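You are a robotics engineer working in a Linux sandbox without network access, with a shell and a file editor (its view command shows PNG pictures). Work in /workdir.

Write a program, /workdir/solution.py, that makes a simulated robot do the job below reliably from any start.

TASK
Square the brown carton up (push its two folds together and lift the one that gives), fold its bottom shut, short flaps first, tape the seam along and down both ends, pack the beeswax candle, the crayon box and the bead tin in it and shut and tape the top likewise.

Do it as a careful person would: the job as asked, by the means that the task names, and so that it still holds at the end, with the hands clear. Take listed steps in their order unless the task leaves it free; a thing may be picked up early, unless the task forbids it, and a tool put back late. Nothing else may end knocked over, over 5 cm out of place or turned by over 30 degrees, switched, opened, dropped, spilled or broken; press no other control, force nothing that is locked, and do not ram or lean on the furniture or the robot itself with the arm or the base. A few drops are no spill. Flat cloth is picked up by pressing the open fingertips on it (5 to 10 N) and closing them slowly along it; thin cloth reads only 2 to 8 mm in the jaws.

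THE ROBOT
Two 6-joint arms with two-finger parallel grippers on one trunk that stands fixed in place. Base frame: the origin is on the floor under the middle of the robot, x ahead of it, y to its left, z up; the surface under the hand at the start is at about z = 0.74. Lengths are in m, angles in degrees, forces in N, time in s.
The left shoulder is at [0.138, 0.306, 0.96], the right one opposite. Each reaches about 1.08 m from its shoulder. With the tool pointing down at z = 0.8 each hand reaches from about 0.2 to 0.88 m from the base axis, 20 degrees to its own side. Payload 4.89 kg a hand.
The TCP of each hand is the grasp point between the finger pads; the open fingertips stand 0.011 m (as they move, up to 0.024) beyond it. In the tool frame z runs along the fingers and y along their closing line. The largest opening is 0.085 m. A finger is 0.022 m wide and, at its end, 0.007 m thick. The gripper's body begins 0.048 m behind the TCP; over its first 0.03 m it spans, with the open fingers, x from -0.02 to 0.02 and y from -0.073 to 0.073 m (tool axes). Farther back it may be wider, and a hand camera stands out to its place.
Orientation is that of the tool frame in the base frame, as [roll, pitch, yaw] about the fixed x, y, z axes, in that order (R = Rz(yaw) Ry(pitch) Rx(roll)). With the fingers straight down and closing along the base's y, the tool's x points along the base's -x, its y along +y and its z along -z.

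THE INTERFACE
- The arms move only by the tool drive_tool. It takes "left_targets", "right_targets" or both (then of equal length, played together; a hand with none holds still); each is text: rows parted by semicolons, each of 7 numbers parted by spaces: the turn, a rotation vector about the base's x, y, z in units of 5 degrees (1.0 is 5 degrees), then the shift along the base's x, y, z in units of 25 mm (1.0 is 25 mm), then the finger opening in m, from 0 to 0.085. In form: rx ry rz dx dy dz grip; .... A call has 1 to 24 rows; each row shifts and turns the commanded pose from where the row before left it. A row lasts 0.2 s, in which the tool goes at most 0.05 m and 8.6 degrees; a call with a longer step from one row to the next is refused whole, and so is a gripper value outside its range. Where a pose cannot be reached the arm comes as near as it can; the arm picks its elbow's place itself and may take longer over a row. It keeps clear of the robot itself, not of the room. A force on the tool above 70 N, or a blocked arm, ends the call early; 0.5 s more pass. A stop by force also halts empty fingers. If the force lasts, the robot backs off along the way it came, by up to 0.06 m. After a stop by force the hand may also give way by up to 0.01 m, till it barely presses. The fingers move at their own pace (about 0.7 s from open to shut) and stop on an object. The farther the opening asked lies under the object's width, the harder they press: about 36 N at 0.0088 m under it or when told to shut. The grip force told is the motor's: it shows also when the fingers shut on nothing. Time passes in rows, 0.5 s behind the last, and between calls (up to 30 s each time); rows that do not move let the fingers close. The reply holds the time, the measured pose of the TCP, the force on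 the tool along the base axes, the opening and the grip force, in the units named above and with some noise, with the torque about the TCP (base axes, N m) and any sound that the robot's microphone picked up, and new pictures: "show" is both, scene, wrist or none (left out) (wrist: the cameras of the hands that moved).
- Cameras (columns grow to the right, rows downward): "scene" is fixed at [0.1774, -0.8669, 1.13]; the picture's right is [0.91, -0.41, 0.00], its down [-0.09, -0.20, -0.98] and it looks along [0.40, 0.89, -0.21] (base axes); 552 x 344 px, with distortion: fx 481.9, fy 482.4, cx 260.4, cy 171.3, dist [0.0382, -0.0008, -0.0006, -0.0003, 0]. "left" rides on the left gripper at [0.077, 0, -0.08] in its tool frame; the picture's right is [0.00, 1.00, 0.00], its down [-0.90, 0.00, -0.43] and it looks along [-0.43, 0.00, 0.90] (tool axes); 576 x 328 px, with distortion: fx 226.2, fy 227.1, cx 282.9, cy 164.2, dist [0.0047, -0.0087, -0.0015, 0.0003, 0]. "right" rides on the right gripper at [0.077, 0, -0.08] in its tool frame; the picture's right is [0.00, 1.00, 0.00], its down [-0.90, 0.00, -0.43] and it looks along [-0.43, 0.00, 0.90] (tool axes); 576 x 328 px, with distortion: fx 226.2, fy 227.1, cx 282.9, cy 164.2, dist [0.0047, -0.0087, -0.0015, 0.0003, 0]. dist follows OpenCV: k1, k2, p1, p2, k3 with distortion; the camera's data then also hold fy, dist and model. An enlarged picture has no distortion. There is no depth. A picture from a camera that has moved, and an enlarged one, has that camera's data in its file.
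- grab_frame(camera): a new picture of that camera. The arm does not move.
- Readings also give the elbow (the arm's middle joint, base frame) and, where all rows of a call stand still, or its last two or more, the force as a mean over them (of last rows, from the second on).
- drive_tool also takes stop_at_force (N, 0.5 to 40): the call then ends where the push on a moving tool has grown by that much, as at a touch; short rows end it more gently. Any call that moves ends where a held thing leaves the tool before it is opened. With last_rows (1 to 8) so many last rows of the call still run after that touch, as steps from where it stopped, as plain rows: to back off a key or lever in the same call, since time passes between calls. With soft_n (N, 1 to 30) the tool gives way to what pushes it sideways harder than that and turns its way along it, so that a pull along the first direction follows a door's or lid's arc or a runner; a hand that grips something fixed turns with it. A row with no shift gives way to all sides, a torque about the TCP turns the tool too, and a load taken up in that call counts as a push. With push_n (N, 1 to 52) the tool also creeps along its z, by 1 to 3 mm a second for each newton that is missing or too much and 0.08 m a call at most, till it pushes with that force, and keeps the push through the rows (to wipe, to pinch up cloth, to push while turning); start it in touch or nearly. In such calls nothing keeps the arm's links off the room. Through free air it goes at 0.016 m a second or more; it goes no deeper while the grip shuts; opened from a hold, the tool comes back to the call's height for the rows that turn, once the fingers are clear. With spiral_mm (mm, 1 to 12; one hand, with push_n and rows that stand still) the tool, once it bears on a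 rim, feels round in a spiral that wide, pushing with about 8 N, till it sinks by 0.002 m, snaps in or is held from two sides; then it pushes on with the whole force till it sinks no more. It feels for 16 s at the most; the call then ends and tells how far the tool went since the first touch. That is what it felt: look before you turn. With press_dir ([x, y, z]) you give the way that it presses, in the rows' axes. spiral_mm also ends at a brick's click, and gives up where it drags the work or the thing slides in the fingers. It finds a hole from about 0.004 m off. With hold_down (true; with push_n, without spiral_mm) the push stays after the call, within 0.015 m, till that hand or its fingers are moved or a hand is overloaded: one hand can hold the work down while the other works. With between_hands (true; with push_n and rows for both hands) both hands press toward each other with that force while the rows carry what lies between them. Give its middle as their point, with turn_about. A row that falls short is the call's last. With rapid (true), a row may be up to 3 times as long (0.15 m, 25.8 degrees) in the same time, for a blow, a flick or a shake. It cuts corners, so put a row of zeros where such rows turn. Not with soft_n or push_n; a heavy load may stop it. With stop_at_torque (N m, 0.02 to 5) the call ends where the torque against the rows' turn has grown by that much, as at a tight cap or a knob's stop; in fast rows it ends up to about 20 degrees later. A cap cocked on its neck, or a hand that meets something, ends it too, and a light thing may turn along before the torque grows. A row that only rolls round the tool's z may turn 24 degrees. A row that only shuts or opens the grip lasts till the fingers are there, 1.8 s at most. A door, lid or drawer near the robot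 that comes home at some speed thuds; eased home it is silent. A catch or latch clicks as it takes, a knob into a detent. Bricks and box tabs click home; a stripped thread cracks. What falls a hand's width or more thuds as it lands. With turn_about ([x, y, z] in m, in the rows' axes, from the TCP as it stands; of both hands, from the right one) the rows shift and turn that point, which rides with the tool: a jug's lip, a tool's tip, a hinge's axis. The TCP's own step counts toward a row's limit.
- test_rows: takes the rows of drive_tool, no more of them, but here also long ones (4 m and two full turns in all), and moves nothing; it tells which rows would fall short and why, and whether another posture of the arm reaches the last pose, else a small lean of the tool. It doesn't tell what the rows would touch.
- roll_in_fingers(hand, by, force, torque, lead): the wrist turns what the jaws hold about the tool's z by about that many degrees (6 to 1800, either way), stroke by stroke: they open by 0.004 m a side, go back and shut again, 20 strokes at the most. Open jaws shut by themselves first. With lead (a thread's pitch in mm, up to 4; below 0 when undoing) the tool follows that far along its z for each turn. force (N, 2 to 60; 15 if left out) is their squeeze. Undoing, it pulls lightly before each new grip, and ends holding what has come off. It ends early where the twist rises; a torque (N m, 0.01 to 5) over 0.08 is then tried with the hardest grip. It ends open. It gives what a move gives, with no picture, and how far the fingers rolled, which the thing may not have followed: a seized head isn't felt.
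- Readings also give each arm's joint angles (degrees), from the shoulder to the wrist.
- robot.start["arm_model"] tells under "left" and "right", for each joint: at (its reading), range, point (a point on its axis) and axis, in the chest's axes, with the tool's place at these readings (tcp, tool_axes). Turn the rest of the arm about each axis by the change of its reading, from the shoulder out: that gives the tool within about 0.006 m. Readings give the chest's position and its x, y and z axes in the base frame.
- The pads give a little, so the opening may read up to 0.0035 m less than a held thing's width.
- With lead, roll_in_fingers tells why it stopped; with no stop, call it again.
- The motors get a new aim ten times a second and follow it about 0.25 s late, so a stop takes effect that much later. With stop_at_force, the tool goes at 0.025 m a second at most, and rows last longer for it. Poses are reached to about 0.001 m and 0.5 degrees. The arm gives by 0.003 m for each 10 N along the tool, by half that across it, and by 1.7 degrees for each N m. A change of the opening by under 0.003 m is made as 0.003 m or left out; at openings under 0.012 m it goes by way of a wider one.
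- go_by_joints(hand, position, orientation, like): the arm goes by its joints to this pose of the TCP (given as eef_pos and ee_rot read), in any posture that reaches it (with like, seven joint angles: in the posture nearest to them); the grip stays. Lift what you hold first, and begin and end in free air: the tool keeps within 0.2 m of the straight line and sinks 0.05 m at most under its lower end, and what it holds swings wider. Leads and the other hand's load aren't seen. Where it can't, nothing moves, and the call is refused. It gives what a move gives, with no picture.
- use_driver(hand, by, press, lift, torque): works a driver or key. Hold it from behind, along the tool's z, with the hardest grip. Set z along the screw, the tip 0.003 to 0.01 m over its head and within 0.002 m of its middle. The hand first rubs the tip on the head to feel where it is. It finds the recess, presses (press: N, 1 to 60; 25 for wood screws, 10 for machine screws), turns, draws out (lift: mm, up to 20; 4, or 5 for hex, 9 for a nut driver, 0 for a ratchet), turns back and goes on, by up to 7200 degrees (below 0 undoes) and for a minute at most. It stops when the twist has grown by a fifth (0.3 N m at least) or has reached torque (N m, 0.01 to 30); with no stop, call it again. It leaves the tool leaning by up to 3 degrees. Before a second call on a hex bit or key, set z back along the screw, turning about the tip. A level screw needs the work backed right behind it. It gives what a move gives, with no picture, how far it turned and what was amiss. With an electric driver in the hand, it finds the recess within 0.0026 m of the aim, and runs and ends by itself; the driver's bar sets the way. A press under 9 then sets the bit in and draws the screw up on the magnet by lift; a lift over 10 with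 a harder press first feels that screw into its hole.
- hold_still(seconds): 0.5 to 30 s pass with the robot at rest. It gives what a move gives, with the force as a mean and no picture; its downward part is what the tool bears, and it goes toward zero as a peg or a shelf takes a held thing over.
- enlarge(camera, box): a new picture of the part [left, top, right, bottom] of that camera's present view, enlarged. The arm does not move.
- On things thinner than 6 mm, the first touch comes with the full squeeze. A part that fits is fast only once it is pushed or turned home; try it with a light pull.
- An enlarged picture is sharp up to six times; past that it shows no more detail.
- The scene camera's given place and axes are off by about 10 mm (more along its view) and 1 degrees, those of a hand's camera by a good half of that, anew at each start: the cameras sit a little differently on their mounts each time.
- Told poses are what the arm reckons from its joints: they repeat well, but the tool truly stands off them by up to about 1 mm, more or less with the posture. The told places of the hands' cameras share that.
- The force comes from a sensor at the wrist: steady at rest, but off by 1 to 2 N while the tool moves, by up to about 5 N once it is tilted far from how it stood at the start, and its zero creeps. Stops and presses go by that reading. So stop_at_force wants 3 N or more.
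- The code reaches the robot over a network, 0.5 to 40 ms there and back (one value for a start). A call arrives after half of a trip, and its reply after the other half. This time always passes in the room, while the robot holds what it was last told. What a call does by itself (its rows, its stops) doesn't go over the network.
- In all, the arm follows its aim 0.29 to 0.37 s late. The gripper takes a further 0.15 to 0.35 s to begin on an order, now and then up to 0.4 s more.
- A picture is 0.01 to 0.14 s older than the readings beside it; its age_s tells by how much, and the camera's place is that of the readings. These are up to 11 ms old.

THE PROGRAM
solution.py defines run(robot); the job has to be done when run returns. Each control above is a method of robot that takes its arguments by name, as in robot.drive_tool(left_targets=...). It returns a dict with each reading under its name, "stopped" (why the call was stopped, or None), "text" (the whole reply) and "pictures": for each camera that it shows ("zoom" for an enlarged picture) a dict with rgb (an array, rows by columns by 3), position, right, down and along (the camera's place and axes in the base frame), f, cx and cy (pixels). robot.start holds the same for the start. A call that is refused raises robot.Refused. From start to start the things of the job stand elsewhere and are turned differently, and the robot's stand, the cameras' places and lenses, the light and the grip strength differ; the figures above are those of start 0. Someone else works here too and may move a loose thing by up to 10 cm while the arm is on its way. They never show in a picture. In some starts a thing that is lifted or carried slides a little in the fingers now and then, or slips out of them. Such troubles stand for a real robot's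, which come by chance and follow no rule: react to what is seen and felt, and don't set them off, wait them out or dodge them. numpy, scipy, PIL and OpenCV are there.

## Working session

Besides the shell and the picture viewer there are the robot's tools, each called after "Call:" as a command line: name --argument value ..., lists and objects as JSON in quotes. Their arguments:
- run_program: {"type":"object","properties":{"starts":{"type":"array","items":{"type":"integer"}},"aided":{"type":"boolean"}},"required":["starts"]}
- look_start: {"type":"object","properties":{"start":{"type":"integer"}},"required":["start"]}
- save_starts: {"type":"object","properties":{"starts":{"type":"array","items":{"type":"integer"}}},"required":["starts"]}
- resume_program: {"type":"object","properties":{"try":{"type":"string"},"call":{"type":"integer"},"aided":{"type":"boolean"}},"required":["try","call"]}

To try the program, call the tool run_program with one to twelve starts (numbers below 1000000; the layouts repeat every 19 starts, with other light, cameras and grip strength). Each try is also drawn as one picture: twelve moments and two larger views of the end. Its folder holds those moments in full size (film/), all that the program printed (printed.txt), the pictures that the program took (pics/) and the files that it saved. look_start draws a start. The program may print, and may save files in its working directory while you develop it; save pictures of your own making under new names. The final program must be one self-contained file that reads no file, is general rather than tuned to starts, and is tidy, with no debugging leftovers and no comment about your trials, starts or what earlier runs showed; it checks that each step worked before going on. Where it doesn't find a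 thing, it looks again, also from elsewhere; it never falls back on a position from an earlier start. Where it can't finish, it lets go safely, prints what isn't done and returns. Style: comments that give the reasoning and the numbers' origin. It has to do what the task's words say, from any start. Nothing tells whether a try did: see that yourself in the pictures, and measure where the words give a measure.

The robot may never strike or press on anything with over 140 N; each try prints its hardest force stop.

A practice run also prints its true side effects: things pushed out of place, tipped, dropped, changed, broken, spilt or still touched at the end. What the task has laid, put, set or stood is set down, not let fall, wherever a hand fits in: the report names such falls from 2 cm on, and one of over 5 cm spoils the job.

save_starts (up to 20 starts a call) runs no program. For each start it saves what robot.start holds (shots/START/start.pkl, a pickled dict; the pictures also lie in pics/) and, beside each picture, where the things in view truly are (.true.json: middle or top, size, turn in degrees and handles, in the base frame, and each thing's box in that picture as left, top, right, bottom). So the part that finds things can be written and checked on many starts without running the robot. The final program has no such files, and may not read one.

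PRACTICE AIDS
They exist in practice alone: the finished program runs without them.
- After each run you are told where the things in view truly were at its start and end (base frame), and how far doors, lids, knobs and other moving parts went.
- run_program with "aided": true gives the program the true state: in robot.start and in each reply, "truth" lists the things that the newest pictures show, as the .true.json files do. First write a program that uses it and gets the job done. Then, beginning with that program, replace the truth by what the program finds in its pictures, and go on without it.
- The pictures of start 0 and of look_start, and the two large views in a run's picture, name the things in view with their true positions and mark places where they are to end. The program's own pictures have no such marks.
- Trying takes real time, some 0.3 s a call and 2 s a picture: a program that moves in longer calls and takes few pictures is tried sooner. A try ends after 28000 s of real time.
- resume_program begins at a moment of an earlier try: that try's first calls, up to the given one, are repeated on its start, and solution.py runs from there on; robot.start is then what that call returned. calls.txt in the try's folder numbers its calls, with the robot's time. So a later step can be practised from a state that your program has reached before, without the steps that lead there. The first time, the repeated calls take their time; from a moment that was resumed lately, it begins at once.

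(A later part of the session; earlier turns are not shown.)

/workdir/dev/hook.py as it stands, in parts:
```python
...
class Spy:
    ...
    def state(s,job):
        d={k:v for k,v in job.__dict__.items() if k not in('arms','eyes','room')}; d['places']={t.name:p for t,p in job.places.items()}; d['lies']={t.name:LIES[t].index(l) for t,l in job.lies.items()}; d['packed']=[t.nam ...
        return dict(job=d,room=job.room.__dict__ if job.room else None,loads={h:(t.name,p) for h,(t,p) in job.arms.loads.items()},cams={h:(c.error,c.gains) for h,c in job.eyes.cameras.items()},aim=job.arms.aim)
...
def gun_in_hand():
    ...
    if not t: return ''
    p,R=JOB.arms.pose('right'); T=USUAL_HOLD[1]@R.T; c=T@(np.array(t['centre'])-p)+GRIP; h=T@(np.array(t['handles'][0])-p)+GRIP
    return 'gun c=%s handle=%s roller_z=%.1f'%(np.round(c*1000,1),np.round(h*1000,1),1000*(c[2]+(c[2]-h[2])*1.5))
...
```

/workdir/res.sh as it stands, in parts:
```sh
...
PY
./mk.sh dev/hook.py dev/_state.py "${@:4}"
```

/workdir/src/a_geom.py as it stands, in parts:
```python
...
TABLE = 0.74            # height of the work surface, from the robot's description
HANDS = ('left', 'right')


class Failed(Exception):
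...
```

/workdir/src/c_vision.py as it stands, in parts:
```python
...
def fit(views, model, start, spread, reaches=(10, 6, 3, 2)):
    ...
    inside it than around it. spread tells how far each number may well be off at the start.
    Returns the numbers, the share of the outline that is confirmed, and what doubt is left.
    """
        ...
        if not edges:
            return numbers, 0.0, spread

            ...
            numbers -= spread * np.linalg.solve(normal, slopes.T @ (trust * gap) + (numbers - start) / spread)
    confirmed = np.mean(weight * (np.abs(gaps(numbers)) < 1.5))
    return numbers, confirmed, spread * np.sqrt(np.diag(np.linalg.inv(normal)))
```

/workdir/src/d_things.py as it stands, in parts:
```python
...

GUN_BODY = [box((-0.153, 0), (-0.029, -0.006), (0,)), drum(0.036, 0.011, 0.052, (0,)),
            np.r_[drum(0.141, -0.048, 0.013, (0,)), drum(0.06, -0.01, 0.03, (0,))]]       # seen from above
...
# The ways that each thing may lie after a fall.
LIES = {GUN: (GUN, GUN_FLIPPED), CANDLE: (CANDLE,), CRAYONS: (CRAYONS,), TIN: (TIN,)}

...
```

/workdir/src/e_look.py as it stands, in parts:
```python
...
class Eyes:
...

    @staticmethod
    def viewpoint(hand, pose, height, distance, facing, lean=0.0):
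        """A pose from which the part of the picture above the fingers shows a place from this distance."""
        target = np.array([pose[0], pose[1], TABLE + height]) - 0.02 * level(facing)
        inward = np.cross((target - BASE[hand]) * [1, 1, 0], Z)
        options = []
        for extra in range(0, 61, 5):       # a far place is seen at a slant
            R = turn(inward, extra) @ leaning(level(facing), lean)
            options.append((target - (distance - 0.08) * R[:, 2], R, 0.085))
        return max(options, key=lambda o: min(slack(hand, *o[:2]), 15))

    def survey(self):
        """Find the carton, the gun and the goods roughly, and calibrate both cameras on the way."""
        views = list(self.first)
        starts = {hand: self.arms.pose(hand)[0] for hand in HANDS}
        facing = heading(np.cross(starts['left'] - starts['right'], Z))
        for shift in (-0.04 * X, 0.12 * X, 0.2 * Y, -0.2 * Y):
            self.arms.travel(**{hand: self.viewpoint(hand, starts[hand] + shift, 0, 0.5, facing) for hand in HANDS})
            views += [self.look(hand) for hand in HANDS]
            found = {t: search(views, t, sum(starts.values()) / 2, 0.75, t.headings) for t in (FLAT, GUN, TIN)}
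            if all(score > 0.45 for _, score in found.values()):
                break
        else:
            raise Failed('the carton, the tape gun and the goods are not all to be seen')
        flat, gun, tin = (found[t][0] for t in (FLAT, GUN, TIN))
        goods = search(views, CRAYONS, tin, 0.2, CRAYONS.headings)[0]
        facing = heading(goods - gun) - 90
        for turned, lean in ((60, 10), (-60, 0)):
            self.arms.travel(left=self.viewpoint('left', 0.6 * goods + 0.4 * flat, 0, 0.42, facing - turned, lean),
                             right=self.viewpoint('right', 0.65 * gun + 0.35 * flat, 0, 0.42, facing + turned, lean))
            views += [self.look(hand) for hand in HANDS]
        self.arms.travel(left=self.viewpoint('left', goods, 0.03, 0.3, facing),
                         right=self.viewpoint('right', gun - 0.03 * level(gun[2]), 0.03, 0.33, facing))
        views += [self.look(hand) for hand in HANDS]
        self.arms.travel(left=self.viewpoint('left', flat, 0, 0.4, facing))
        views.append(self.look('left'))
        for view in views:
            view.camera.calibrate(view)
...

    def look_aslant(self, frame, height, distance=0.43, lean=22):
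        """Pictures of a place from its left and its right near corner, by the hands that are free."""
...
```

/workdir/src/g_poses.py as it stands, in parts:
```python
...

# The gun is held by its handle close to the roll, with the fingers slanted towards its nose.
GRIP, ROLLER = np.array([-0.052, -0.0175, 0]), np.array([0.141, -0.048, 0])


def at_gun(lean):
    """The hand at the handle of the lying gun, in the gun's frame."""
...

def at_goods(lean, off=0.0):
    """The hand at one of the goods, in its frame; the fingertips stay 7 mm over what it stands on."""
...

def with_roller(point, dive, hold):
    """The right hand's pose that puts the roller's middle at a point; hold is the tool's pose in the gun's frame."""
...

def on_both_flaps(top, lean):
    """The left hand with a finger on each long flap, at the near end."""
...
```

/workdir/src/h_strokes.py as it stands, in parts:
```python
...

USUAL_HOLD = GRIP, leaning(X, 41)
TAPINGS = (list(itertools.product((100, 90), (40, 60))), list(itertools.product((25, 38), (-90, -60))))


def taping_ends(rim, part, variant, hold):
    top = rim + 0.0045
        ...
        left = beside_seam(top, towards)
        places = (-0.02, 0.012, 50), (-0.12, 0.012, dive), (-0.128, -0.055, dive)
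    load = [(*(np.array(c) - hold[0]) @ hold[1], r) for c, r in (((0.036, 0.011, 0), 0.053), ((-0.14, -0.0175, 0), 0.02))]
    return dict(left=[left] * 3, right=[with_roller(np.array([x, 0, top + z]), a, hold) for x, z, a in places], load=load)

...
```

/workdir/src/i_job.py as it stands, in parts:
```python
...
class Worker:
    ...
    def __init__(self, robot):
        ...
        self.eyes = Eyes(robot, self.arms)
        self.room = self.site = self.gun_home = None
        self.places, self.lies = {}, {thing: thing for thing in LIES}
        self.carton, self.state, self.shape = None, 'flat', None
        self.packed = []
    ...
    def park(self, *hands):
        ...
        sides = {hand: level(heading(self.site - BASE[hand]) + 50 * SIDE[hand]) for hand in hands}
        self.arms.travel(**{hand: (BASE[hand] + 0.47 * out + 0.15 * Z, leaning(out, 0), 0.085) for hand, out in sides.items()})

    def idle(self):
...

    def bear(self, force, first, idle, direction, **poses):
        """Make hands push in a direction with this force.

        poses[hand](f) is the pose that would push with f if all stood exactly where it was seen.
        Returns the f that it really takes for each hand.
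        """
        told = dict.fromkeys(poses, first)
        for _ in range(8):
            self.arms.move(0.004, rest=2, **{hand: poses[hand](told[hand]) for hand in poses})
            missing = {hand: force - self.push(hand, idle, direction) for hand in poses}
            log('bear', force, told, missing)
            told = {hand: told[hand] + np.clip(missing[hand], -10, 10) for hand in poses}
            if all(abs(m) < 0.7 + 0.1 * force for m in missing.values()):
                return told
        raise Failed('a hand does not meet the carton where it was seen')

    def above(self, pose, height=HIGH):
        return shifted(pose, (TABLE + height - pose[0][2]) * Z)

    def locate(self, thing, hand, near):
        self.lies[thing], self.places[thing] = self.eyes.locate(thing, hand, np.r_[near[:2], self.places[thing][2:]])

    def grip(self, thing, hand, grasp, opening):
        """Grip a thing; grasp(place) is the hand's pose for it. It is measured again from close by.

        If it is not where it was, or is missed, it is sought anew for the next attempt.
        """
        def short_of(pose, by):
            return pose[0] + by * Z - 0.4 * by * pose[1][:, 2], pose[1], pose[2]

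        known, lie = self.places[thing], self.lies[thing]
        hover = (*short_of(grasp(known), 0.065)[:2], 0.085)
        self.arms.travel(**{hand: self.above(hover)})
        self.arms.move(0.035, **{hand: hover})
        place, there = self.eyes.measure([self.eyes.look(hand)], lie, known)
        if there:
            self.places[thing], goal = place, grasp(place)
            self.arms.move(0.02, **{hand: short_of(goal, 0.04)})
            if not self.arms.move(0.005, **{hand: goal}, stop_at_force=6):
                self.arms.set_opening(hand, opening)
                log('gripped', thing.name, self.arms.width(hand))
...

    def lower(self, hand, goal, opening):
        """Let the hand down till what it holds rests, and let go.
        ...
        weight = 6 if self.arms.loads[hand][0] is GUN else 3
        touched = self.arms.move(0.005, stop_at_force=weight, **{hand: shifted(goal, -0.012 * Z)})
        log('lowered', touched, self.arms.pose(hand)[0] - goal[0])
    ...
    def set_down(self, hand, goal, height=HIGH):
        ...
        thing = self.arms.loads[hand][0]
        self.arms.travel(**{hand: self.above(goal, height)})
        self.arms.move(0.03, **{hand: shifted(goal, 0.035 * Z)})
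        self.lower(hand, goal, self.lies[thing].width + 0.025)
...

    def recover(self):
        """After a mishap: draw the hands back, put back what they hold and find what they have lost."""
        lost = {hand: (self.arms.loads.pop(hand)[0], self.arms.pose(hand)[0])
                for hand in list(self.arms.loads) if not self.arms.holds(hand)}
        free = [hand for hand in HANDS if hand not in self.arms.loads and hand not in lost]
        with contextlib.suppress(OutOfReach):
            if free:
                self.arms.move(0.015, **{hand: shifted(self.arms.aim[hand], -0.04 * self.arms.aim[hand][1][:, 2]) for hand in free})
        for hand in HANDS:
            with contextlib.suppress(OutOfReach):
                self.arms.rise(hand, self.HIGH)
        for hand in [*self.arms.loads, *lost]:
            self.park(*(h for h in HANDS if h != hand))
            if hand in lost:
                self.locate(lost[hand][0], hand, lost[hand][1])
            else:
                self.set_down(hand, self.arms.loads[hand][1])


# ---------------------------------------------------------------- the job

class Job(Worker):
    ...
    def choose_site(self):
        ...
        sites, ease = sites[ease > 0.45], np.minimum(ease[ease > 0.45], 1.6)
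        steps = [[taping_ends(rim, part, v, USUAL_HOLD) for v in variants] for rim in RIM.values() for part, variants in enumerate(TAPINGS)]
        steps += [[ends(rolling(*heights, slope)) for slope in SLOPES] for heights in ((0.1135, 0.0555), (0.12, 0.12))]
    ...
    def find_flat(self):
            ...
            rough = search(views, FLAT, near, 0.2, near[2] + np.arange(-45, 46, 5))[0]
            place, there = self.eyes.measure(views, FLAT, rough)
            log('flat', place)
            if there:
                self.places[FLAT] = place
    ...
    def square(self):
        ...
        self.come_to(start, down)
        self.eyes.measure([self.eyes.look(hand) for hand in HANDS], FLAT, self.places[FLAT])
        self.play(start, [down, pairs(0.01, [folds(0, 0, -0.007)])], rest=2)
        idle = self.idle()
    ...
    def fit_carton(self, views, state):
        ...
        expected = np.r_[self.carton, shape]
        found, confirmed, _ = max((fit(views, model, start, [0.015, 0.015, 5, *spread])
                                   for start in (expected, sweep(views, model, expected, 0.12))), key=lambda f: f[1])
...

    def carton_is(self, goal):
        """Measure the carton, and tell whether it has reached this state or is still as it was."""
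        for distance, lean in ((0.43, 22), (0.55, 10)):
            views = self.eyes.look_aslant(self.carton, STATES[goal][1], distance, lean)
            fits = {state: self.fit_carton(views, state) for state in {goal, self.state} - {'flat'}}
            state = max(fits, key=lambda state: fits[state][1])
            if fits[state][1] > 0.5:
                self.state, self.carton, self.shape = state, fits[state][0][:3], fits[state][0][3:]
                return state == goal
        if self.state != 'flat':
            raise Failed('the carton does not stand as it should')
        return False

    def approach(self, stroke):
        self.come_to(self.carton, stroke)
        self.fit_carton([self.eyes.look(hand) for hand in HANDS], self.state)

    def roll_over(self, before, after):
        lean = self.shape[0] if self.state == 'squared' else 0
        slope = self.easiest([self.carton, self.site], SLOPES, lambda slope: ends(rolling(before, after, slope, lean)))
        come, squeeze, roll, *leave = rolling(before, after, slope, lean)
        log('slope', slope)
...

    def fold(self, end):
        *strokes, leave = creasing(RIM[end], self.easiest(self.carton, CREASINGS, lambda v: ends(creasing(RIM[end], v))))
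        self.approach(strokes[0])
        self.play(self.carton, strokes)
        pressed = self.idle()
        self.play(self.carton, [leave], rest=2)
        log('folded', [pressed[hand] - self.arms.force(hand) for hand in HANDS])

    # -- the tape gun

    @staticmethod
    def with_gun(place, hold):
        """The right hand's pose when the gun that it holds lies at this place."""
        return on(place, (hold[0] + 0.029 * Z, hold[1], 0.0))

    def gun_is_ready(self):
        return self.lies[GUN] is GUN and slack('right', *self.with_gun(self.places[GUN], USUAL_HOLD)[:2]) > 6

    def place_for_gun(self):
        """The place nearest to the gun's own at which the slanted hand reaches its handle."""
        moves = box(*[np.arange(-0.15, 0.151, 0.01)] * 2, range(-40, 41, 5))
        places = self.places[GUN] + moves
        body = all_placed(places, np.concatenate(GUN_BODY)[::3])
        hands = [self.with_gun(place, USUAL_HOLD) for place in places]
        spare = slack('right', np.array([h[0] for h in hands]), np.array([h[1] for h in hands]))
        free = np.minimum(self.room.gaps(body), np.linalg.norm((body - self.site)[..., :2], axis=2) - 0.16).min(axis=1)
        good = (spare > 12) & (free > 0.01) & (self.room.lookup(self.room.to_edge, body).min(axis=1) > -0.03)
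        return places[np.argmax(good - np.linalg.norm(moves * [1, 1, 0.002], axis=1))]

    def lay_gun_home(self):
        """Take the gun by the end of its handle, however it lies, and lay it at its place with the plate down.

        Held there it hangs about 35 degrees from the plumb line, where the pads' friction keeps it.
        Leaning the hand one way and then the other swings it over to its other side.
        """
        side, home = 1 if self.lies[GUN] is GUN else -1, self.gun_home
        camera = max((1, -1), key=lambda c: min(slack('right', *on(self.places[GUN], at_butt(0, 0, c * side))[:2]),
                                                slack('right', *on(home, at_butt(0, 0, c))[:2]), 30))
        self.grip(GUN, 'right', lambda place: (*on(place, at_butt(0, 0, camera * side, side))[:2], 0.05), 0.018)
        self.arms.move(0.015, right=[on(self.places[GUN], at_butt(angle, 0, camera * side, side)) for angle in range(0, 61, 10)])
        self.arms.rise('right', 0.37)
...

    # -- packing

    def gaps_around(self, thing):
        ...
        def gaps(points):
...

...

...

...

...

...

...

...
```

View /workdir/m.png

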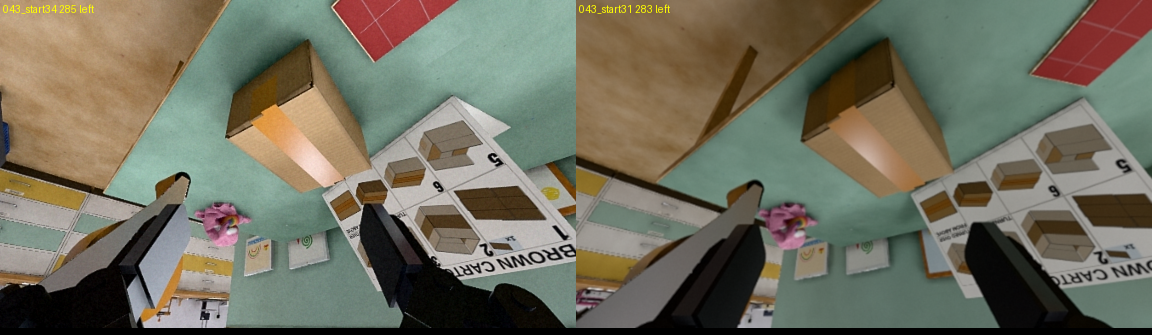

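```bash
cd /workdir
cp -r src /tmp/src_bak2 && python - <<'E'
import re
def sub(f,a,b,n=1):
    s=open(f).read(); assert s.count(a)>=1,(f,a[:60]); open(f,'w').write(s.replace(a,b) if n==0 else s.replace(a,b,n))
def cut(f,a,b,new):
    s=open(f).read(); i=s.index(a); j=s.index(b,i) if b else len(s); open(f,'w').write(s[:i]+new+s[j:])

# ---- things
f='src/d_things.py'
sub(f,'''GUN_BODY = [''','''# Or it stands on the rim of its roll and the end of its handle, which slopes by 21 degrees; the plate is to the left.
GUN_ON_EDGE = Thing('tape gun', 0.06, 0.17,
                    [('tan', 0.5, lambda u, v: rectangle(0.04, 0.02)(u - 0.04, v)),
                     ('blue', 0.5, lambda u, v: rectangle(0.05, 0.014)(u + 0.085, v))],
                    [(box((0, 0.123), (-0.017, 0.017), (0, 0.021)) @ turn(Y, 21) - 0.14 * X, COLD),
                     (drum(0, 0, 0.052, (-0.025, 0.025)) @ turn(X, 90) + [0.04, 0, 0.052], WARM)],
                    range(-180, 180, 6), width=0.034)

GUN_BODY = [''')
sub(f,"LIES = {GUN: (GUN, GUN_FLIPPED),","LIES = {GUN: (GUN, GUN_FLIPPED, GUN_ON_EDGE),")

# ---- look
f='src/e_look.py'
cut(f,'    @staticmethod\n    def measure','    def look_aslant','''    @staticmethod
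    def measure(views, thing, near):
        """A thing's place, if it is within some 15 mm of this one, and the share of its outline that is confirmed."""
        place, confirmed = fit(views, thing.model, near, (0.02, 0.02, 8, 0.005)[:len(near)], (16, 10, 6, 3, 2))
        log('measure', thing.name, place, place - near, confirmed)
        return place, confirmed

    def recognise(self, view, thing, near):
        """The way that a thing lies within 0.25 of a place, where exactly, and how sure that is (0 to 1)."""
        options = []
        for lie in LIES[thing]:
            rough, likeness = search([view], lie, near, 0.25, lie.headings)
            place, confirmed = self.measure([view], lie, np.r_[rough, near[3:]])
            options.append((lie, place, (likeness + confirmed) / 2))
        log('recognise', thing.name, [o[1:] for o in options])
        return max(options, key=lambda option: option[2])

    def locate(self, thing, hand, near):
        """Look at a thing from right above. If it has been moved or has fallen, it is sought all around.

        Returns the way that it lies, its place and the view.
        """
        spots = [near[:3] + shift for shift in (0 * X, -0.1 * X, 0.12 * X, 0.25 * Y, -0.25 * Y)]
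        for _ in range(8):
            spot = spots.pop(0)
            self.arms.travel(**{hand: self.viewpoint(hand, spot, 0, 0.48, heading(spot - BASE[hand]))})
            view = self.look(hand)
            lie, place, sure = self.recognise(view, thing, np.r_[spot, near[3:]])
            if sure > 0.55 and np.linalg.norm((place[:3] - spot)[:2]) < 0.06:
                return lie, place, view
            if sure > 0.55:
                spots.insert(0, place[:3])
            if not spots:
                break
        raise Failed(f'the {thing.name} is not to be seen')

''')
sub('src/c_vision.py',"    Returns the numbers, the share of the outline that is confirmed, and what doubt is left.","    Returns the numbers and the share of the outline that is confirmed.")
sub('src/c_vision.py',"return numbers, 0.0, spread","return numbers, 0.0")
sub('src/c_vision.py','''    confirmed = np.mean(weight * (np.abs(gaps(numbers)) < 1.5))
    return numbers, confirmed, spread * np.sqrt(np.diag(np.linalg.inv(normal)))
''','''    return numbers, np.mean(weight * (np.abs(gaps(numbers)) < 1.5))


def tape_contrast(view, frame, point, normal):
    """How far the colour at a point of the seam differs from the card's on both sides; 0 if it is hidden.

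    The tape is 0.048 wide. It shows as a deeper orange or as a gleam, so any difference counts.
    """
    points = placed(frame, point + np.outer((-0.014, -0.008, 0.008, 0.014, -0.042, -0.034, 0.034, 0.042), Y))
    pixels = view.project(points)[None]
    if view.read(view.free, pixels).min() < 0.99 or unit(view.pose()[0] - points[0]) @ turn(Z, frame[2]) @ normal < 0.3:
        return 0.0
    colours = np.log(view.read(cv2.GaussianBlur(view.rgb, (0, 0), 1), pixels)[0] + 8)
    return np.linalg.norm(colours[:4].mean(axis=0) - colours[4:].mean(axis=0))
''')

# ---- poses
f='src/g_poses.py'
cut(f,'def at_gun(lean):','def at_goods','''def at_gun(lean, lie=GUN):
    """The hand at the handle of the lying gun, in the gun's frame."""
    return GRIP * [1, {GUN: 1, GUN_FLIPPED: -1, GUN_ON_EDGE: 0}[lie], 1] + 0.029 * Z, leaning(X, lean), 0.0


def tipping(lie, camera):
    """The hand that takes a fallen gun from above, and the same hand when it has rolled the gun over its edge.

    From either way of lying a roll to the left brings the plate nearer to the table. The gun balances
    at 60 degrees when flipped and at 20 when on edge. camera is -1 with the camera on the nose's side.
    """
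    point, R, _ = at_gun(0, lie)
    R = R @ turn(Z, 90 - 90 * camera)
    angle, height = (72, 0.078) if lie is GUN_FLIPPED else (50, 0.05)
    return (point, R, 0.0), (point * X + height * Z, turn(X, -angle) @ R, 0.0)


''')
sub(f,'''def on_both_flaps''','''def over_end(top, side, lean):
    """A hand whose camera looks back and down at the far (1) or near (-1) end wall, between the open fingers."""
    R = leaning(-side * X, -lean)
    camera = np.array([side * 0.114, 0, top - 0.03]) + 0.23 * (side * sin(33) * X + cos(33) * Z)
    return camera - R @ [0.077, 0, -0.08], R, 0.085


def on_both_flaps''')

# ---- handling and job
f='src/i_job.py'
cut(f,'    def bear(self','    def lower(self','''    def bear(self, force, first, idle, direction, **poses):
        """Make hands push in a direction with this force.

        poses[hand](f) is the pose that would push with f if all stood exactly where it was seen.
        Returns the f that it really takes for each hand.
        """
        told = dict.fromkeys(poses, first)
        for _ in range(7):
            self.arms.move(0.004, rest=2, **{hand: poses[hand](told[hand]) for hand in poses})
            missing = {hand: force - self.push(hand, idle, direction) for hand in poses}
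            log('bear', force, told, missing)
            told = {hand: told[hand] + np.clip(missing[hand], -7, 7) for hand in poses}
            if all(abs(m) < 0.4 + 0.12 * force for m in missing.values()):
                return told
        raise Failed('a hand does not meet the carton where it was seen')

    @staticmethod
    def above(hand, pose, height):
        """The pose at another height over the table, moved in or out as far as the arm's reach demands."""
        p = pose[0] + (TABLE + height - pose[0][2]) * Z
        options = [p + by * level(heading(p - BASE[hand])) for by in sorted(np.arange(-0.15, 0.151, 0.01), key=abs)]
        return max(options, key=lambda p: min(slack(hand, p, pose[1]), 5)), pose[1], pose[2]

    def locate(self, thing):
        """Look at a thing with the nearer hand."""
        hand = min(HANDS, key=lambda hand: np.linalg.norm(self.places[thing][:2] - BASE[hand][:2]))
        self.park(OTHER[hand])
        self.lies[thing], self.places[thing], self.seen = self.eyes.locate(thing, hand, self.places[thing])

    def grip(self, thing, hand, grasp, height=HIGH):
        """Grip a thing that has just been located; grasp(place) is the hand's pose when it holds it.

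        A second picture from close by shows if it still lies there, and sharpens the measure.
        """
        def short_of(pose, by, opening):
            return pose[0] + by * Z - 0.4 * by * pose[1][:, 2], pose[1], opening

        lie, wide = self.lies[thing], self.lies[thing].width + 0.026
        hover = short_of(grasp(self.places[thing]), 0.065, 0.085)
        self.park(OTHER[hand])
        self.arms.travel(**{hand: self.above(hand, hover, height)})
        self.arms.move(0.035, **{hand: hover})
        view = self.eyes.look(hand)
        place, confirmed = self.eyes.measure([view], lie, self.places[thing])
        if confirmed < 0.45 or np.linalg.norm(place[:2] - self.places[thing][:2]) > 0.015:
            raise Failed(f'the {thing.name} is not where it was seen')
        self.places[thing] = self.eyes.measure([view, self.seen], lie, self.places[thing])[0]
        goal = grasp(self.places[thing])
        self.arms.move(0.02, **{hand: short_of(goal, 0.04, wide)})
        if self.arms.move(0.005, **{hand: short_of(goal, 0, wide)}, stop_at_force=6):
            raise Failed(f'the fingers do not get down beside the {thing.name}')
        self.arms.set_opening(hand, goal[2])
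        log('gripped', thing.name, self.arms.width(hand))
        if abs(self.arms.width(hand) - lie.width) > 0.004:
            self.arms.set_opening(hand, wide)
            raise Failed(f'the fingers have missed the {thing.name}')
        self.arms.loads[hand] = thing, goal

''')
sub(f,"shifted(goal, -0.012 * Z)})","shifted(goal, -0.016 * Z)})")
sub(f,"self.above(goal, height)})\n        self.arms.move(0.03,","self.above(hand, goal, height)})\n        self.arms.move(0.03,")
cut(f,'    def recover(self):','# ---------------------------------------------------------------- the job','''    def recover(self):
        """After a mishap: note where a thing was lost, draw the hands back, and put back what they still hold."""
        for hand in HANDS:
            p, R, opening = self.arms.aim[hand]
            if hand in self.arms.loads and not self.arms.holds(hand):
                self.places[self.arms.loads.pop(hand)[0]][:2] = p[:2]
            elif hand not in self.arms.loads:
                with contextlib.suppress(OutOfReach):
                    self.arms.move(0.015, **{hand: (p - 0.04 * R[:, 2], R, opening)})
        for hand in HANDS:
            with contextlib.suppress(OutOfReach):
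                self.arms.rise(hand, self.HIGH)
        for hand, (_, back) in list(self.arms.loads.items()):
            self.park(OTHER[hand])
            self.set_down(hand, back)


''')
sub(f,"self.room = self.site = self.gun_home = None","self.room = self.site = self.gun_home = self.seen = None")
sub(f,'''        self.arms.travel(**{hand: (BASE[hand] + 0.47 * out + 0.15 * Z, leaning(out, 0), 0.085) for hand, out in sides.items()})
''','''        goals = {hand: (BASE[hand] + 0.47 * out + 0.15 * Z, leaning(out, 0), 0.085) for hand, out in sides.items()}
        if any(apart(self.arms.aim[hand], goal)[0] > 0.01 for hand, goal in goals.items()):
            self.arms.travel(**goals)
''')
sub('src/a_geom.py',"HANDS = ('left', 'right')\n","HANDS = ('left', 'right')\nOTHER = {'left': 'right', 'right': 'left'}\n")
sub(f,'''            place, there = self.eyes.measure(views, FLAT, rough)
            log('flat', place)
            if there:''','''            place, confirmed = self.eyes.measure(views, FLAT, rough)
            log('flat', place)
            if confirmed > 0.5:''')
sub(f,'''        self.eyes.measure([self.eyes.look(hand) for hand in HANDS], FLAT, self.places[FLAT])
''','''        place, confirmed = self.eyes.measure([self.eyes.look(hand) for hand in HANDS], FLAT, self.places[FLAT])
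        if confirmed < 0.45 or np.linalg.norm((place - self.places[FLAT])[:2]) > 0.008:
            raise Failed('the flat carton is not where it was seen')
''')
sub(f,"found, confirmed, _ = max((fit(","found, confirmed = max((fit(")
cut(f,'    def carton_is(self','    def roll_over','''    def carton_is(self, goal):
        """Measure the carton, and tell whether it has reached this state or is still as it was."""
        for distance, lean in ((0.43, 22), (0.55, 10)):
            self.views = self.eyes.look_aslant(self.carton, STATES[goal][1], distance, lean)
            fits = {state: self.fit_carton(self.views, state) for state in sorted({goal, self.state} - {'flat'})}
            state = max(fits, key=lambda state: fits[state][1])
            if fits[state][1] > 0.5:
                self.state, self.carton, self.shape = state, fits[state][0][:3], fits[state][0][3:]
                return state == goal
        if self.state != 'flat':
            raise Failed('the carton does not stand as it should')
        return False

    def approach(self, stroke):
        """Go to where a stroke begins, and make sure from there that nobody has moved the carton."""
        self.come_to(self.carton, stroke)
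        found, confirmed = self.fit_carton([self.eyes.look(hand) for hand in HANDS], self.state)
        if confirmed < 0.4 or np.linalg.norm((found[:3] - self.carton)[:2]) > 0.015:
            raise Failed('the carton is not where it was seen')

''')
sub(f,"self.carton, self.state, self.shape = None, 'flat', None","self.carton, self.state, self.shape, self.views = None, 'flat', None, []")
cut(f,'    def fold(self, end):','    # -- packing','''    def fold(self, end):
        strokes = creasing(RIM[end], self.easiest(self.carton, CREASINGS, lambda v: ends(creasing(RIM[end], v))))
        self.approach(strokes[0])
        self.play(self.carton, strokes)

    def gaps_around(self, thing):
        """A function that tells how far points are from all that stands around a thing."""
        def gaps(points):
            def from_box(place, half, top):
                local = np.abs((points - placed(place, 0 * Z)) @ turn(Z, place[2]))[..., :2] - half
                beside = np.linalg.norm(np.maximum(local, 0), axis=-1) + np.minimum(local.max(axis=-1), 0)
                return np.hypot(beside, np.maximum(points[..., 2] - TABLE - top, 0))

            carton = from_box(self.carton, (0.112, 0.077), 0.23 if 'bottom' in self.state else 0.178)
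            if thing is GUN:
                return np.minimum(carton, self.room.gaps(points))
            # On the map the goods and their board are one patch, so they are taken one by one instead.
            others = [from_box(self.places[other], (0.0425, 0.025) if other is CRAYONS else (0.023, 0.023), 0.043)
                      for other in GOODS if other is not thing]
            return np.min([carton, self.room.gaps(points, -0.1), *others], axis=0)
        return gaps

    # -- the tape gun

    def gun_ease(self, places, *poses):
        way = [(p + height * Z, R, 0.05) for p, R, _ in poses for height in (0.004, 0.07)]
        return self.room.ease(places, gaps=self.gaps_around(GUN), right=way)

    def place_for_gun(self, *poses):
        """The free place nearest to the gun at which the hand takes these poses with ease."""
        moves = box(*[np.arange(-0.24, 0.241, 0.015)] * 2, range(-180, 180, 10))
        places = self.places[GUN] + moves
        body = all_placed(places, np.concatenate(GUN_BODY)[::6])
        room = np.minimum(self.gaps_around(GUN)(body) / 0.015, self.room.lookup(self.room.to_edge, body) / 0.015 + 2).min(axis=1)
        places, moves = places[room > min(0.7, room.max() - 0.1)], moves[room > min(0.7, room.max() - 0.1)]
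        ease = self.gun_ease(places, *poses)
        best = np.argmax(np.minimum(ease, 0.8) - np.linalg.norm(moves * [1, 1, 0.002], axis=1))
        log('place for gun', places[best], ease[best])
        return places[best]

    def move_gun(self, grasp, place, pose):
        """Take the gun with one pose of the hand, and leave it at another place with another."""
        self.grip(GUN, 'right', lambda place: on(place, grasp))
        self.arms.rise('right', 0.13, 0.015)
        self.set_down('right', on(place, pose), 0.13)
        self.places[GUN] = place
        self.locate(GUN)

    def take_gun(self):
        """Pick the gun up as it is held for taping. One that has fallen, or lies awkwardly, is first laid right."""
        self.room.mark_gun(None)
        self.locate(GUN)
        for _ in range(5):
            lie, here = self.lies[GUN], self.places[GUN]
            if lie is not GUN:
                grasp, rolled = max((tipping(lie, camera) for camera in (1, -1)), key=lambda t: min(1, *self.gun_ease(here, t[0])))
                self.move_gun(grasp, self.place_for_gun(rolled), rolled)
            elif self.gun_ease(here, at_gun(35), at_gun(41))[0] < 0.3:
                lean = max((20, 10, 0), key=lambda lean: min(0.5, *self.gun_ease(here, at_gun(lean))))
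                self.move_gun(at_gun(lean), self.place_for_gun(at_gun(lean), at_gun(41)), at_gun(lean + 3))
            else:
                break
        else:
            raise Failed('the tape gun does not lie so that it can be taken')
        if self.gun_home is None:
            self.gun_home = self.places[GUN].copy()
        self.grip(GUN, 'right', lambda place: on(place, at_gun(35)))
        self.arms.loads['right'] = GUN, on(self.gun_home, at_gun(41))
        self.arms.rise('right', 0.06, 0.008)
        self.arms.rise('right', self.HIGH)
        self.arms.travel(right=self.above('right', self.arms.loads['right'][1], self.HIGH))

    def put_gun_back(self):
        self.set_down('right', self.arms.loads['right'][1])
        self.places[GUN] = self.gun_home.copy()

    def gun_lies_home(self):
        off = self.places[GUN] - self.gun_home
        return self.lies[GUN] is GUN and np.hypot(*off[:2]) < 0.02 and abs(wrap(off[2])) < 10

    def tidy_gun(self):
        if not self.gun_lies_home():
            self.take_gun()
            self.put_gun_back()

    def gun_is_back(self):
        self.locate(GUN)
        self.room.mark_gun(self.places[GUN])
        return self.gun_lies_home()

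    # -- taping

    def lay_tape(self, end):
        """Roll the tape up the far wall, along the seam and down the near wall, while the left hand holds the carton.

        Tape sticks from 4 N on, and much more than 6 N would pry the gun out of the fingers. The gun may
        slide in them, so where its roller stands is felt anew on the carton's top.
        """
        frame, top, arms, away = self.carton, RIM[end] + 0.0045, self.arms, level(self.carton[2])
        (far_dive, lean), (near_dive, towards) = (
            self.easiest(frame, variants, partial(taping_ends, RIM[end], part)) for part, variants in enumerate(TAPINGS))
        slid = 0.0

        def roller(x, z, dive):
            return on(frame, with_roller(np.array([x, 0, top + z]), dive, slid))

        def seam(x, z, facing, dive, force=6, more=0.0):
            return on(frame, on_seam(x, top + z, facing, dive, force, slid + more))

        def feel_top(x, dive, first, idle):
            told = self.bear(6, first, idle, -Z, right=lambda f: seam(x, 0, 90, dive, more=0.001 * (6 - f)))['right']
            return 0.001 * (6 - told)

        def roll_wall(side, dive, heights, force, idle):
            told = force
            for z in heights:
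                arms.move(0.005, right=seam(side * 0.114, z, 90 - 90 * side, dive, told))
                told = self.bear(force, told, idle, -side * away, right=partial(seam, side * 0.114, z, 90 - 90 * side, dive))['right']
            return told

        def pressing(pose):
            return lambda force: on(frame, shifted(pose, -0.00065 * force * Z))

        flaps, side = on_both_flaps(top, lean), beside_seam(top, towards)
        arms.travel(left=on(frame, shifted(flaps, 0.11 * Z)))
        arms.move(0.03, rest=2, left=on(frame, shifted(flaps, 0.065 * Z)))
        idle = self.idle()
        arms.move(0.01, left=pressing(flaps)(16))
        self.bear(13, 16, idle, -Z, left=pressing(flaps))
        log('variants', far_dive, lean, near_dive, towards)

        # The far wall. Tape that has caught is heard as it comes off the roll; else it is pressed harder.
        arms.travel(right=roller(0.135, 0.06, 75))
        arms.move(0.015, rest=2, right=[roller(0.14, 0.02, far_dive), roller(0.138, -0.06, far_dive)])
        probe('beside')
        idle = self.idle()
        for force in (5.7, 7):
            rips = arms.rips
            told = roll_wall(1, far_dive, (-0.06, -0.04, -0.02), force, idle)
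            arms.move(0.005, right=[seam(0.114, 0.002, 0, far_dive, told), roller(0.132, 0.006, far_dive)])
            if arms.rips > rips + 1 or force == 7:
                break
            arms.move(0.012, right=[roller(0.136, 0, far_dive), roller(0.136, -0.06, far_dive)])

        # The top. Once its far part is taped, the left hand changes over to beside the seam.
        arms.move(0.008, 4, right=[roller(0.13, 0.024, 80), roller(0.115, 0.028, 68), roller(0.102, 0.026, 60)])
        slid += feel_top(0.102, 60, -2, idle)
        arms.move(0.006, right=seam(0.045, 0, 90, 60))
        slid += feel_top(0.045, 60, 6, idle)
        arms.move(0.015, left=[on(frame, shifted(flaps, by)) for by in ([0, 0, 0.012], [-0.04, 0, 0.05], [-0.04, 0.14, 0.07])])
        arms.travel(left=on(frame, shifted(side, 0.05 * Z + 0.1 * Y)))
        arms.move(0.006, right=seam(-0.02, 0, 90, 50))
        arms.move(0.02, rest=2, left=on(frame, shifted(side, 0.02 * Z)))
        self.bear(13, 13, self.idle(), -Z, left=pressing(side))
        slid += feel_top(-0.03, 48, 6, idle)
        arms.move(0.006, right=[seam(-0.06, 0, 90, 42), seam(-0.09, 0, 90, near_dive + 6)])
        slid += feel_top(-0.09, near_dive + 6, 6, idle)
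        log('slid', slid)

        # The near wall. The roller swings wide round the edge, where it would wedge.
        arms.move(0.005, rest=2, right=[seam(-0.106, 0, 90, near_dive + 4), *(roller(x, z, near_dive) for x, z in (
            (-0.115, 0.013), (-0.126, 0.009), (-0.135, -0.001), (-0.137, -0.009)))])
        roll_wall(-1, near_dive, (-0.009, -0.025, -0.042, -0.06), 6, self.idle())
        probe('near')

        # Drawn 0.1 away from where it sticks, the tape parts at the blade.
        arms.move(0.012, right=[roller(-0.143, -0.06, near_dive), roller(-0.143, 0.02, near_dive + 7), roller(-0.13, 0.08, 55)])
        arms.move(0.015, left=on(frame, shifted(side, 0.06 * Z)))

    def tape(self, end):
        self.take_gun()
        self.carton_is(self.state)
        log('STEP gun')
        self.lay_tape(end)
        self.put_gun_back()

    def is_taped(self, end):
        """Whether tape is seen every 2 cm along the seam, and 4 cm down both ends."""
        top = RIM[end] + 0.0045
        self.carton_is(end + ' shut')
        views = list(self.views)
        for side in (-1, 1):
            hand, lean = self.easiest(self.carton, list(itertools.product(HANDS, (0, 15))),
                                      lambda v: {v[0]: [over_end(top, side, v[1])]})
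            pose = on(self.carton, over_end(top, side, lean))
            self.park(OTHER[hand])
            self.arms.travel(**{hand: self.above(hand, pose, top + 0.15)})
            self.arms.move(**{hand: pose})
            views.append(self.eyes.look(hand))
            self.arms.rise(hand, top + 0.15)
        spots = [([x, 0, top], Z) for x in np.linspace(-0.1, 0.1, 11)]
        spots += [([side * 0.114, 0, top - down], side * X) for side in (-1, 1) for down in (0.012, 0.026, 0.04)]
        contrasts = [max(tape_contrast(view, self.carton, *spot) for view in views) for spot in spots]
        log('tape', np.round(contrasts, 2))
        if min(contrasts) > 0.16:       # bare card differs from itself by up to 0.1
            self.state = end + ' shut'
        return min(contrasts) > 0.16

''')
cut(f,'''    def gaps_around(self, thing):
        """A function that tells how far points are from the leaflet''','    def grasp_ease','')
cut(f,'    def take(self','    def packing_hands','''    def take(self, thing, hand, lean, turned, off):
        """Pick one of the goods up. It is gripped as high as if it stood on the board, wherever it stands."""
        p, R, _ = shifted(at_goods(lean, off), BOARD * Z)
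        opening = self.lies[thing].width - 0.006        # a firm grip, but less than the hardest
        self.grip(thing, hand, lambda place: on(place[:3] + turned * Z, (p, R, opening)), CARRY)
        self.arms.rise(hand, CARRY)

''')
sub(f,"        self.take(thing, hand, lean, turned, 0, CARRY)\n","        self.take(thing, hand, lean, turned, 0)\n")
sub(f,"(*on(spot, at_goods(lean))[:2], self.arms.aim[hand][2]), CARRY)\n        self.places[thing] = np.r_[spot, 0]\n",
      "(*on(spot, shifted(at_goods(lean), 0.004 * Z))[:2], self.arms.aim[hand][2]), CARRY)\n        self.places[thing] = np.r_[spot, 0]\n        self.locate(thing)\n")
sub(f,"        x, lean, off = SLOTS[thing]\n        if self.best_grasp","        x, lean, off = SLOTS[thing]\n        self.locate(thing)\n        if self.best_grasp")
sub(f,"self.take(thing, hand, lean, turned, off, CARRY)","self.take(thing, hand, lean, turned, off)")
sub(f,"self.above(at(entry, 0), CARRY)","self.above(hand, at(entry, 0), CARRY)")
sub(f,"self.lower(hand, at(x, 0.0075), width + 0.008)","self.lower(hand, at(x, 0.01), width + 0.008)")
cut(f,'    def is_packed','    # -- the whole job','''    def is_packed(self, thing):
        """Whether the thing has been set down in the carton and is seen there."""
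        if thing in self.packed:
            hand = self.packing_hands(thing)[0]
            self.arms.travel(**{hand: self.eyes.viewpoint(hand, self.carton, 0.05, 0.42, self.carton[2])})
            if self.eyes.measure([self.eyes.look(hand)], self.lies[thing], self.places[thing])[1] < 0.4:
                self.packed.remove(thing)
        return self.carton_is('top open') and thing in self.packed

''')
sub(f,"self.put_gun_back, self.gun_is_back)]","self.tidy_gun, self.gun_is_back)]")
sub(f,"taping_ends(rim, part, v, USUAL_HOLD)","taping_ends(rim, part, v)")
sub(f,"# -- packing\n\n    def grasp_ease","# -- packing\n\n    def grasp_ease")

f='src/g_poses.py'
cut(f,'def with_roller','def over_end','''def with_roller(point, dive, slid=0.0):
    """The right hand's pose that puts the roller's middle at a point; slid is how far the gun has slid forward."""
    axes = gun_axes(dive)
    return point + axes @ (GRIP - ROLLER - slid * X), axes @ HOLD, 0.0


def on_seam(x, z, facing, dive, force, slid):
    """The roller pressed on the carton at (x, z), where its face looks away from the robot (0), up (90) or back (180).

    Arm and grip give 0.4 mm a newton along the gun, and 1.5 mm across it.
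    """
    normal, lever = cos(facing) * X + sin(facing) * Z, unit(gun_axes(dive) @ (ROLLER - GRIP))
    give = 0.0015 * normal - 0.0011 * lever * (lever @ normal)
    return with_roller(np.array([x, 0, z]) + 0.012 * normal - force * give, dive, slid)


''')
sub(f,'''# The gun is held by its handle close to the roll, with the fingers slanted towards its nose.
GRIP, ROLLER = np.array([-0.052, -0.0175, 0]), np.array([0.141, -0.048, 0])
''','''# The gun is taken by its handle close to the roll, with the fingers slanted by 35 degrees towards its nose.
# Lifted, it sags till the handle's end bears on the hand, at 41 degrees.
GRIP, ROLLER, HOLD = np.array([-0.052, -0.0175, 0]), np.array([0.141, -0.048, 0]), leaning(X, 41)
''')
f='src/h_strokes.py'
sub(f,"USUAL_HOLD = GRIP, leaning(X, 41)\n","")
sub(f,"def taping_ends(rim, part, variant, hold):","def taping_ends(rim, part, variant):")
sub(f,"(np.array(c) - hold[0]) @ hold[1]","(np.array(c) - GRIP) @ HOLD")
sub(f,"top + z]), a, hold) for","top + z]), a) for")
sub(f,"(-0.12, 0.012, dive), (-0.128, -0.055, dive)","(-0.12, 0.012, dive), (-0.14, -0.058, dive)")
sub('dev/hook.py',"USUAL_HOLD[1]","HOLD")
sub('dev/hook.py',"not in('arms','eyes','room')","not in('arms','eyes','room','seen','views')")
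E
./mk.sh dev/hook.py; cat /tmp/t6.py; python -m pyflakes solution.py 2>&1 | head
```

```text
import sys,os; os.chdir('/tmp'); sys.path.insert(0,'/workdir')
import solution as S
from solution import *
RO=pickle.load(open('/workdir/dev/rooms.pkl','rb')); sites=pickle.load(open('/workdir/dev/sites.pkl','rb'))
S.log=lambda *a:print(*map(fmt,a))
def job(L):
    j=Job.__new__(Job); j.room=Room.__new__(Room); j.room.__dict__.update(RO[L][0]); T=RO[L][1]
    j.places={t:T[t.name] for t in (FLAT,GUN)}; j.places.update({t:np.r_[T[t.name],BOARD] for t in GOODS}); return j
def steps():
        steps = {f'tape {e} {part}':[taping_ends(rim, part, v, USUAL_HOLD) for v in variants] for e,rim in RIM.items() for part, variants in enumerate(TAPINGS)}
        steps.update({f'roll {heights}':[ends(rolling(*heights, slope)) for slope in SLOPES] for heights in ((0.1135, 0.0555), (0.12, 0.12))})
        steps['sq']=[ends(squaring(lean)) for lean in (0, 30)]
        steps.update({f'crease {e}':[ends(creasing(rim, variant)) for variant in CREASINGS] for e,rim in RIM.items()}); return steps
def show(j,site,below=9):
        print('site',site)
        for n,vs in steps().items():
            o=[]
            for w in vs:
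                why={}; e=j.room.ease(site,why,**w)[0]; k=min(why,key=lambda k:why[k].min()); o.append((e,f'{e:.1f}({k}#{why[k].argmin()})'))
            if max(o)[0]<below: print('  ',n,*[x[1] for x in sorted(o)[::-1][:3]])
if __name__=='__main__':
  for L in map(int,sys.argv[1:]):
    j=job(L); t=time.time(); j.site=j.choose_site(); print(L,time.time()-t); show(j,j.site,1.0)
python3.13: No module named pyflakes
```

```bash
cd /workdir && cat > dev/ed.py <<'E'
def sub(f,a,b,n=1):
    f='/workdir/'+f; s=open(f).read(); assert s.count(a)>=1,(f,a[:60]); open(f,'w').write(s.replace(a,b) if n==0 else s.replace(a,b,n))
def cut(f,a,b,new):
    f='/workdir/'+f; s=open(f).read(); i=s.index(a); j=s.index(b,i) if b else len(s); open(f,'w').write(s[:i]+new+s[j:])
A,B,C,D,E,F,G,H,I=('src/'+n+'.py' for n in 'a_geom b_arm c_vision d_things e_look f_room g_poses h_strokes i_job'.split())
E
python - <<'E'
import sys; sys.path.insert(0,'dev')
from ed import *
cut(G,'def at_gun(lean, lie=GUN):','def at_goods','''def at_gun(lean):
    """The hand at the handle of the lying gun, in the gun's frame."""
    return GRIP + 0.029 * Z, leaning(X, lean), 0.0


def tipping(lie, camera):
    """The hand that takes a fallen gun from above, and the same hand when it has rolled the gun to the right.

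    Such a roll takes a flipped gun onto its edge, and from there onto its plate. It goes past the angle
    at which the gun balances, 60 and 20 degrees. The grip is behind the plate's end; camera is its heading.
    """
    R = leaning(level(camera + 180), 0)
    if lie is GUN_FLIPPED:
        return (np.array([-0.07, 0.0185, 0.028]), R, 0.0), (np.array([-0.07, 0, 0.064]), turn(Y, -8) @ turn(X, 72) @ R, 0.0)
    return (np.array([-0.07, 0, 0.04]), R, 0.0), (np.array([-0.07, 0, 0.046]), turn(X, 45) @ R, 0.0)


''')
sub(I,"for camera in (1, -1))","for camera in (180, 0))")
sub(D,"the plate is to the left.","the plate is to the right.")
E
./mk.sh dev/hook.py; sed -i 's/, USUAL_HOLD)/)/' /tmp/t6.py; cp /tmp/t6.py dev/sites.py; cat > /tmp/t21.py <<'E'
import sys; sys.path.insert(0,'/workdir/dev')
from sites import *
from multiprocessing import Pool
def f(L):
    o=[]; S.log=lambda *a:o.append(' '.join(map(str,map(fmt,a))))
    j=job(L); j.site=j.carton=j.choose_site(); j.state='bottom folded'
    ev=[max(j.room.ease(j.site,**{h:[over_end(r+0.0045,s,l)]})[0] for h in HANDS for l in (0,15)) for r in RIM.values() for s in (-1,1)]
    j.room.mark_gun(None); e=j.gun_ease(j.places[GUN],at_gun(35),at_gun(41))[0]
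    if e<0.3:
        o.append(str([j.gun_ease(j.places[GUN],at_gun(l))[0].round(1) for l in (20,10,0)])); j.place_for_gun(at_gun(10),at_gun(41))
    t=time.time(); j.place_for_gun(tipping(GUN_FLIPPED,180)[1])
    return L,np.round(ev,1),round(e,1),fmt(j.places[GUN]),o,round(time.time()-t,1)
for r in Pool(4).map(f,sorted(RO)): print(*r)
E
nproc; OMP_NUM_THREADS=1 python /tmp/t21.py
```

```text
2multiprocessing.pool.RemoteTraceback: 
"""
Traceback (most recent call last):
  File "/tmp/t21.py", line 8, in f
    j.room.mark_gun(None); e=j.gun_ease(j.places[GUN],at_gun(35),at_gun(41))[0]
    ~~~~~~~~~~~~~~~^^^^^^
  File "/workdir/solution.py", line 773, in mark_gun
    free = self.free.copy()
           ^^^^^^^^^
AttributeError: 'Room' object has no attribute 'free'
"""

The above exception was the direct cause of the following exception:

Traceback (most recent call last):
  File "/tmp/t21.py", line 13, in <module>
    for r in Pool(4).map(f,sorted(RO)): print(*r)
             ~~~~~~~~~~~^^^^^^^^^^^^^^
AttributeError: 'Room' object has no attribute 'free'
```

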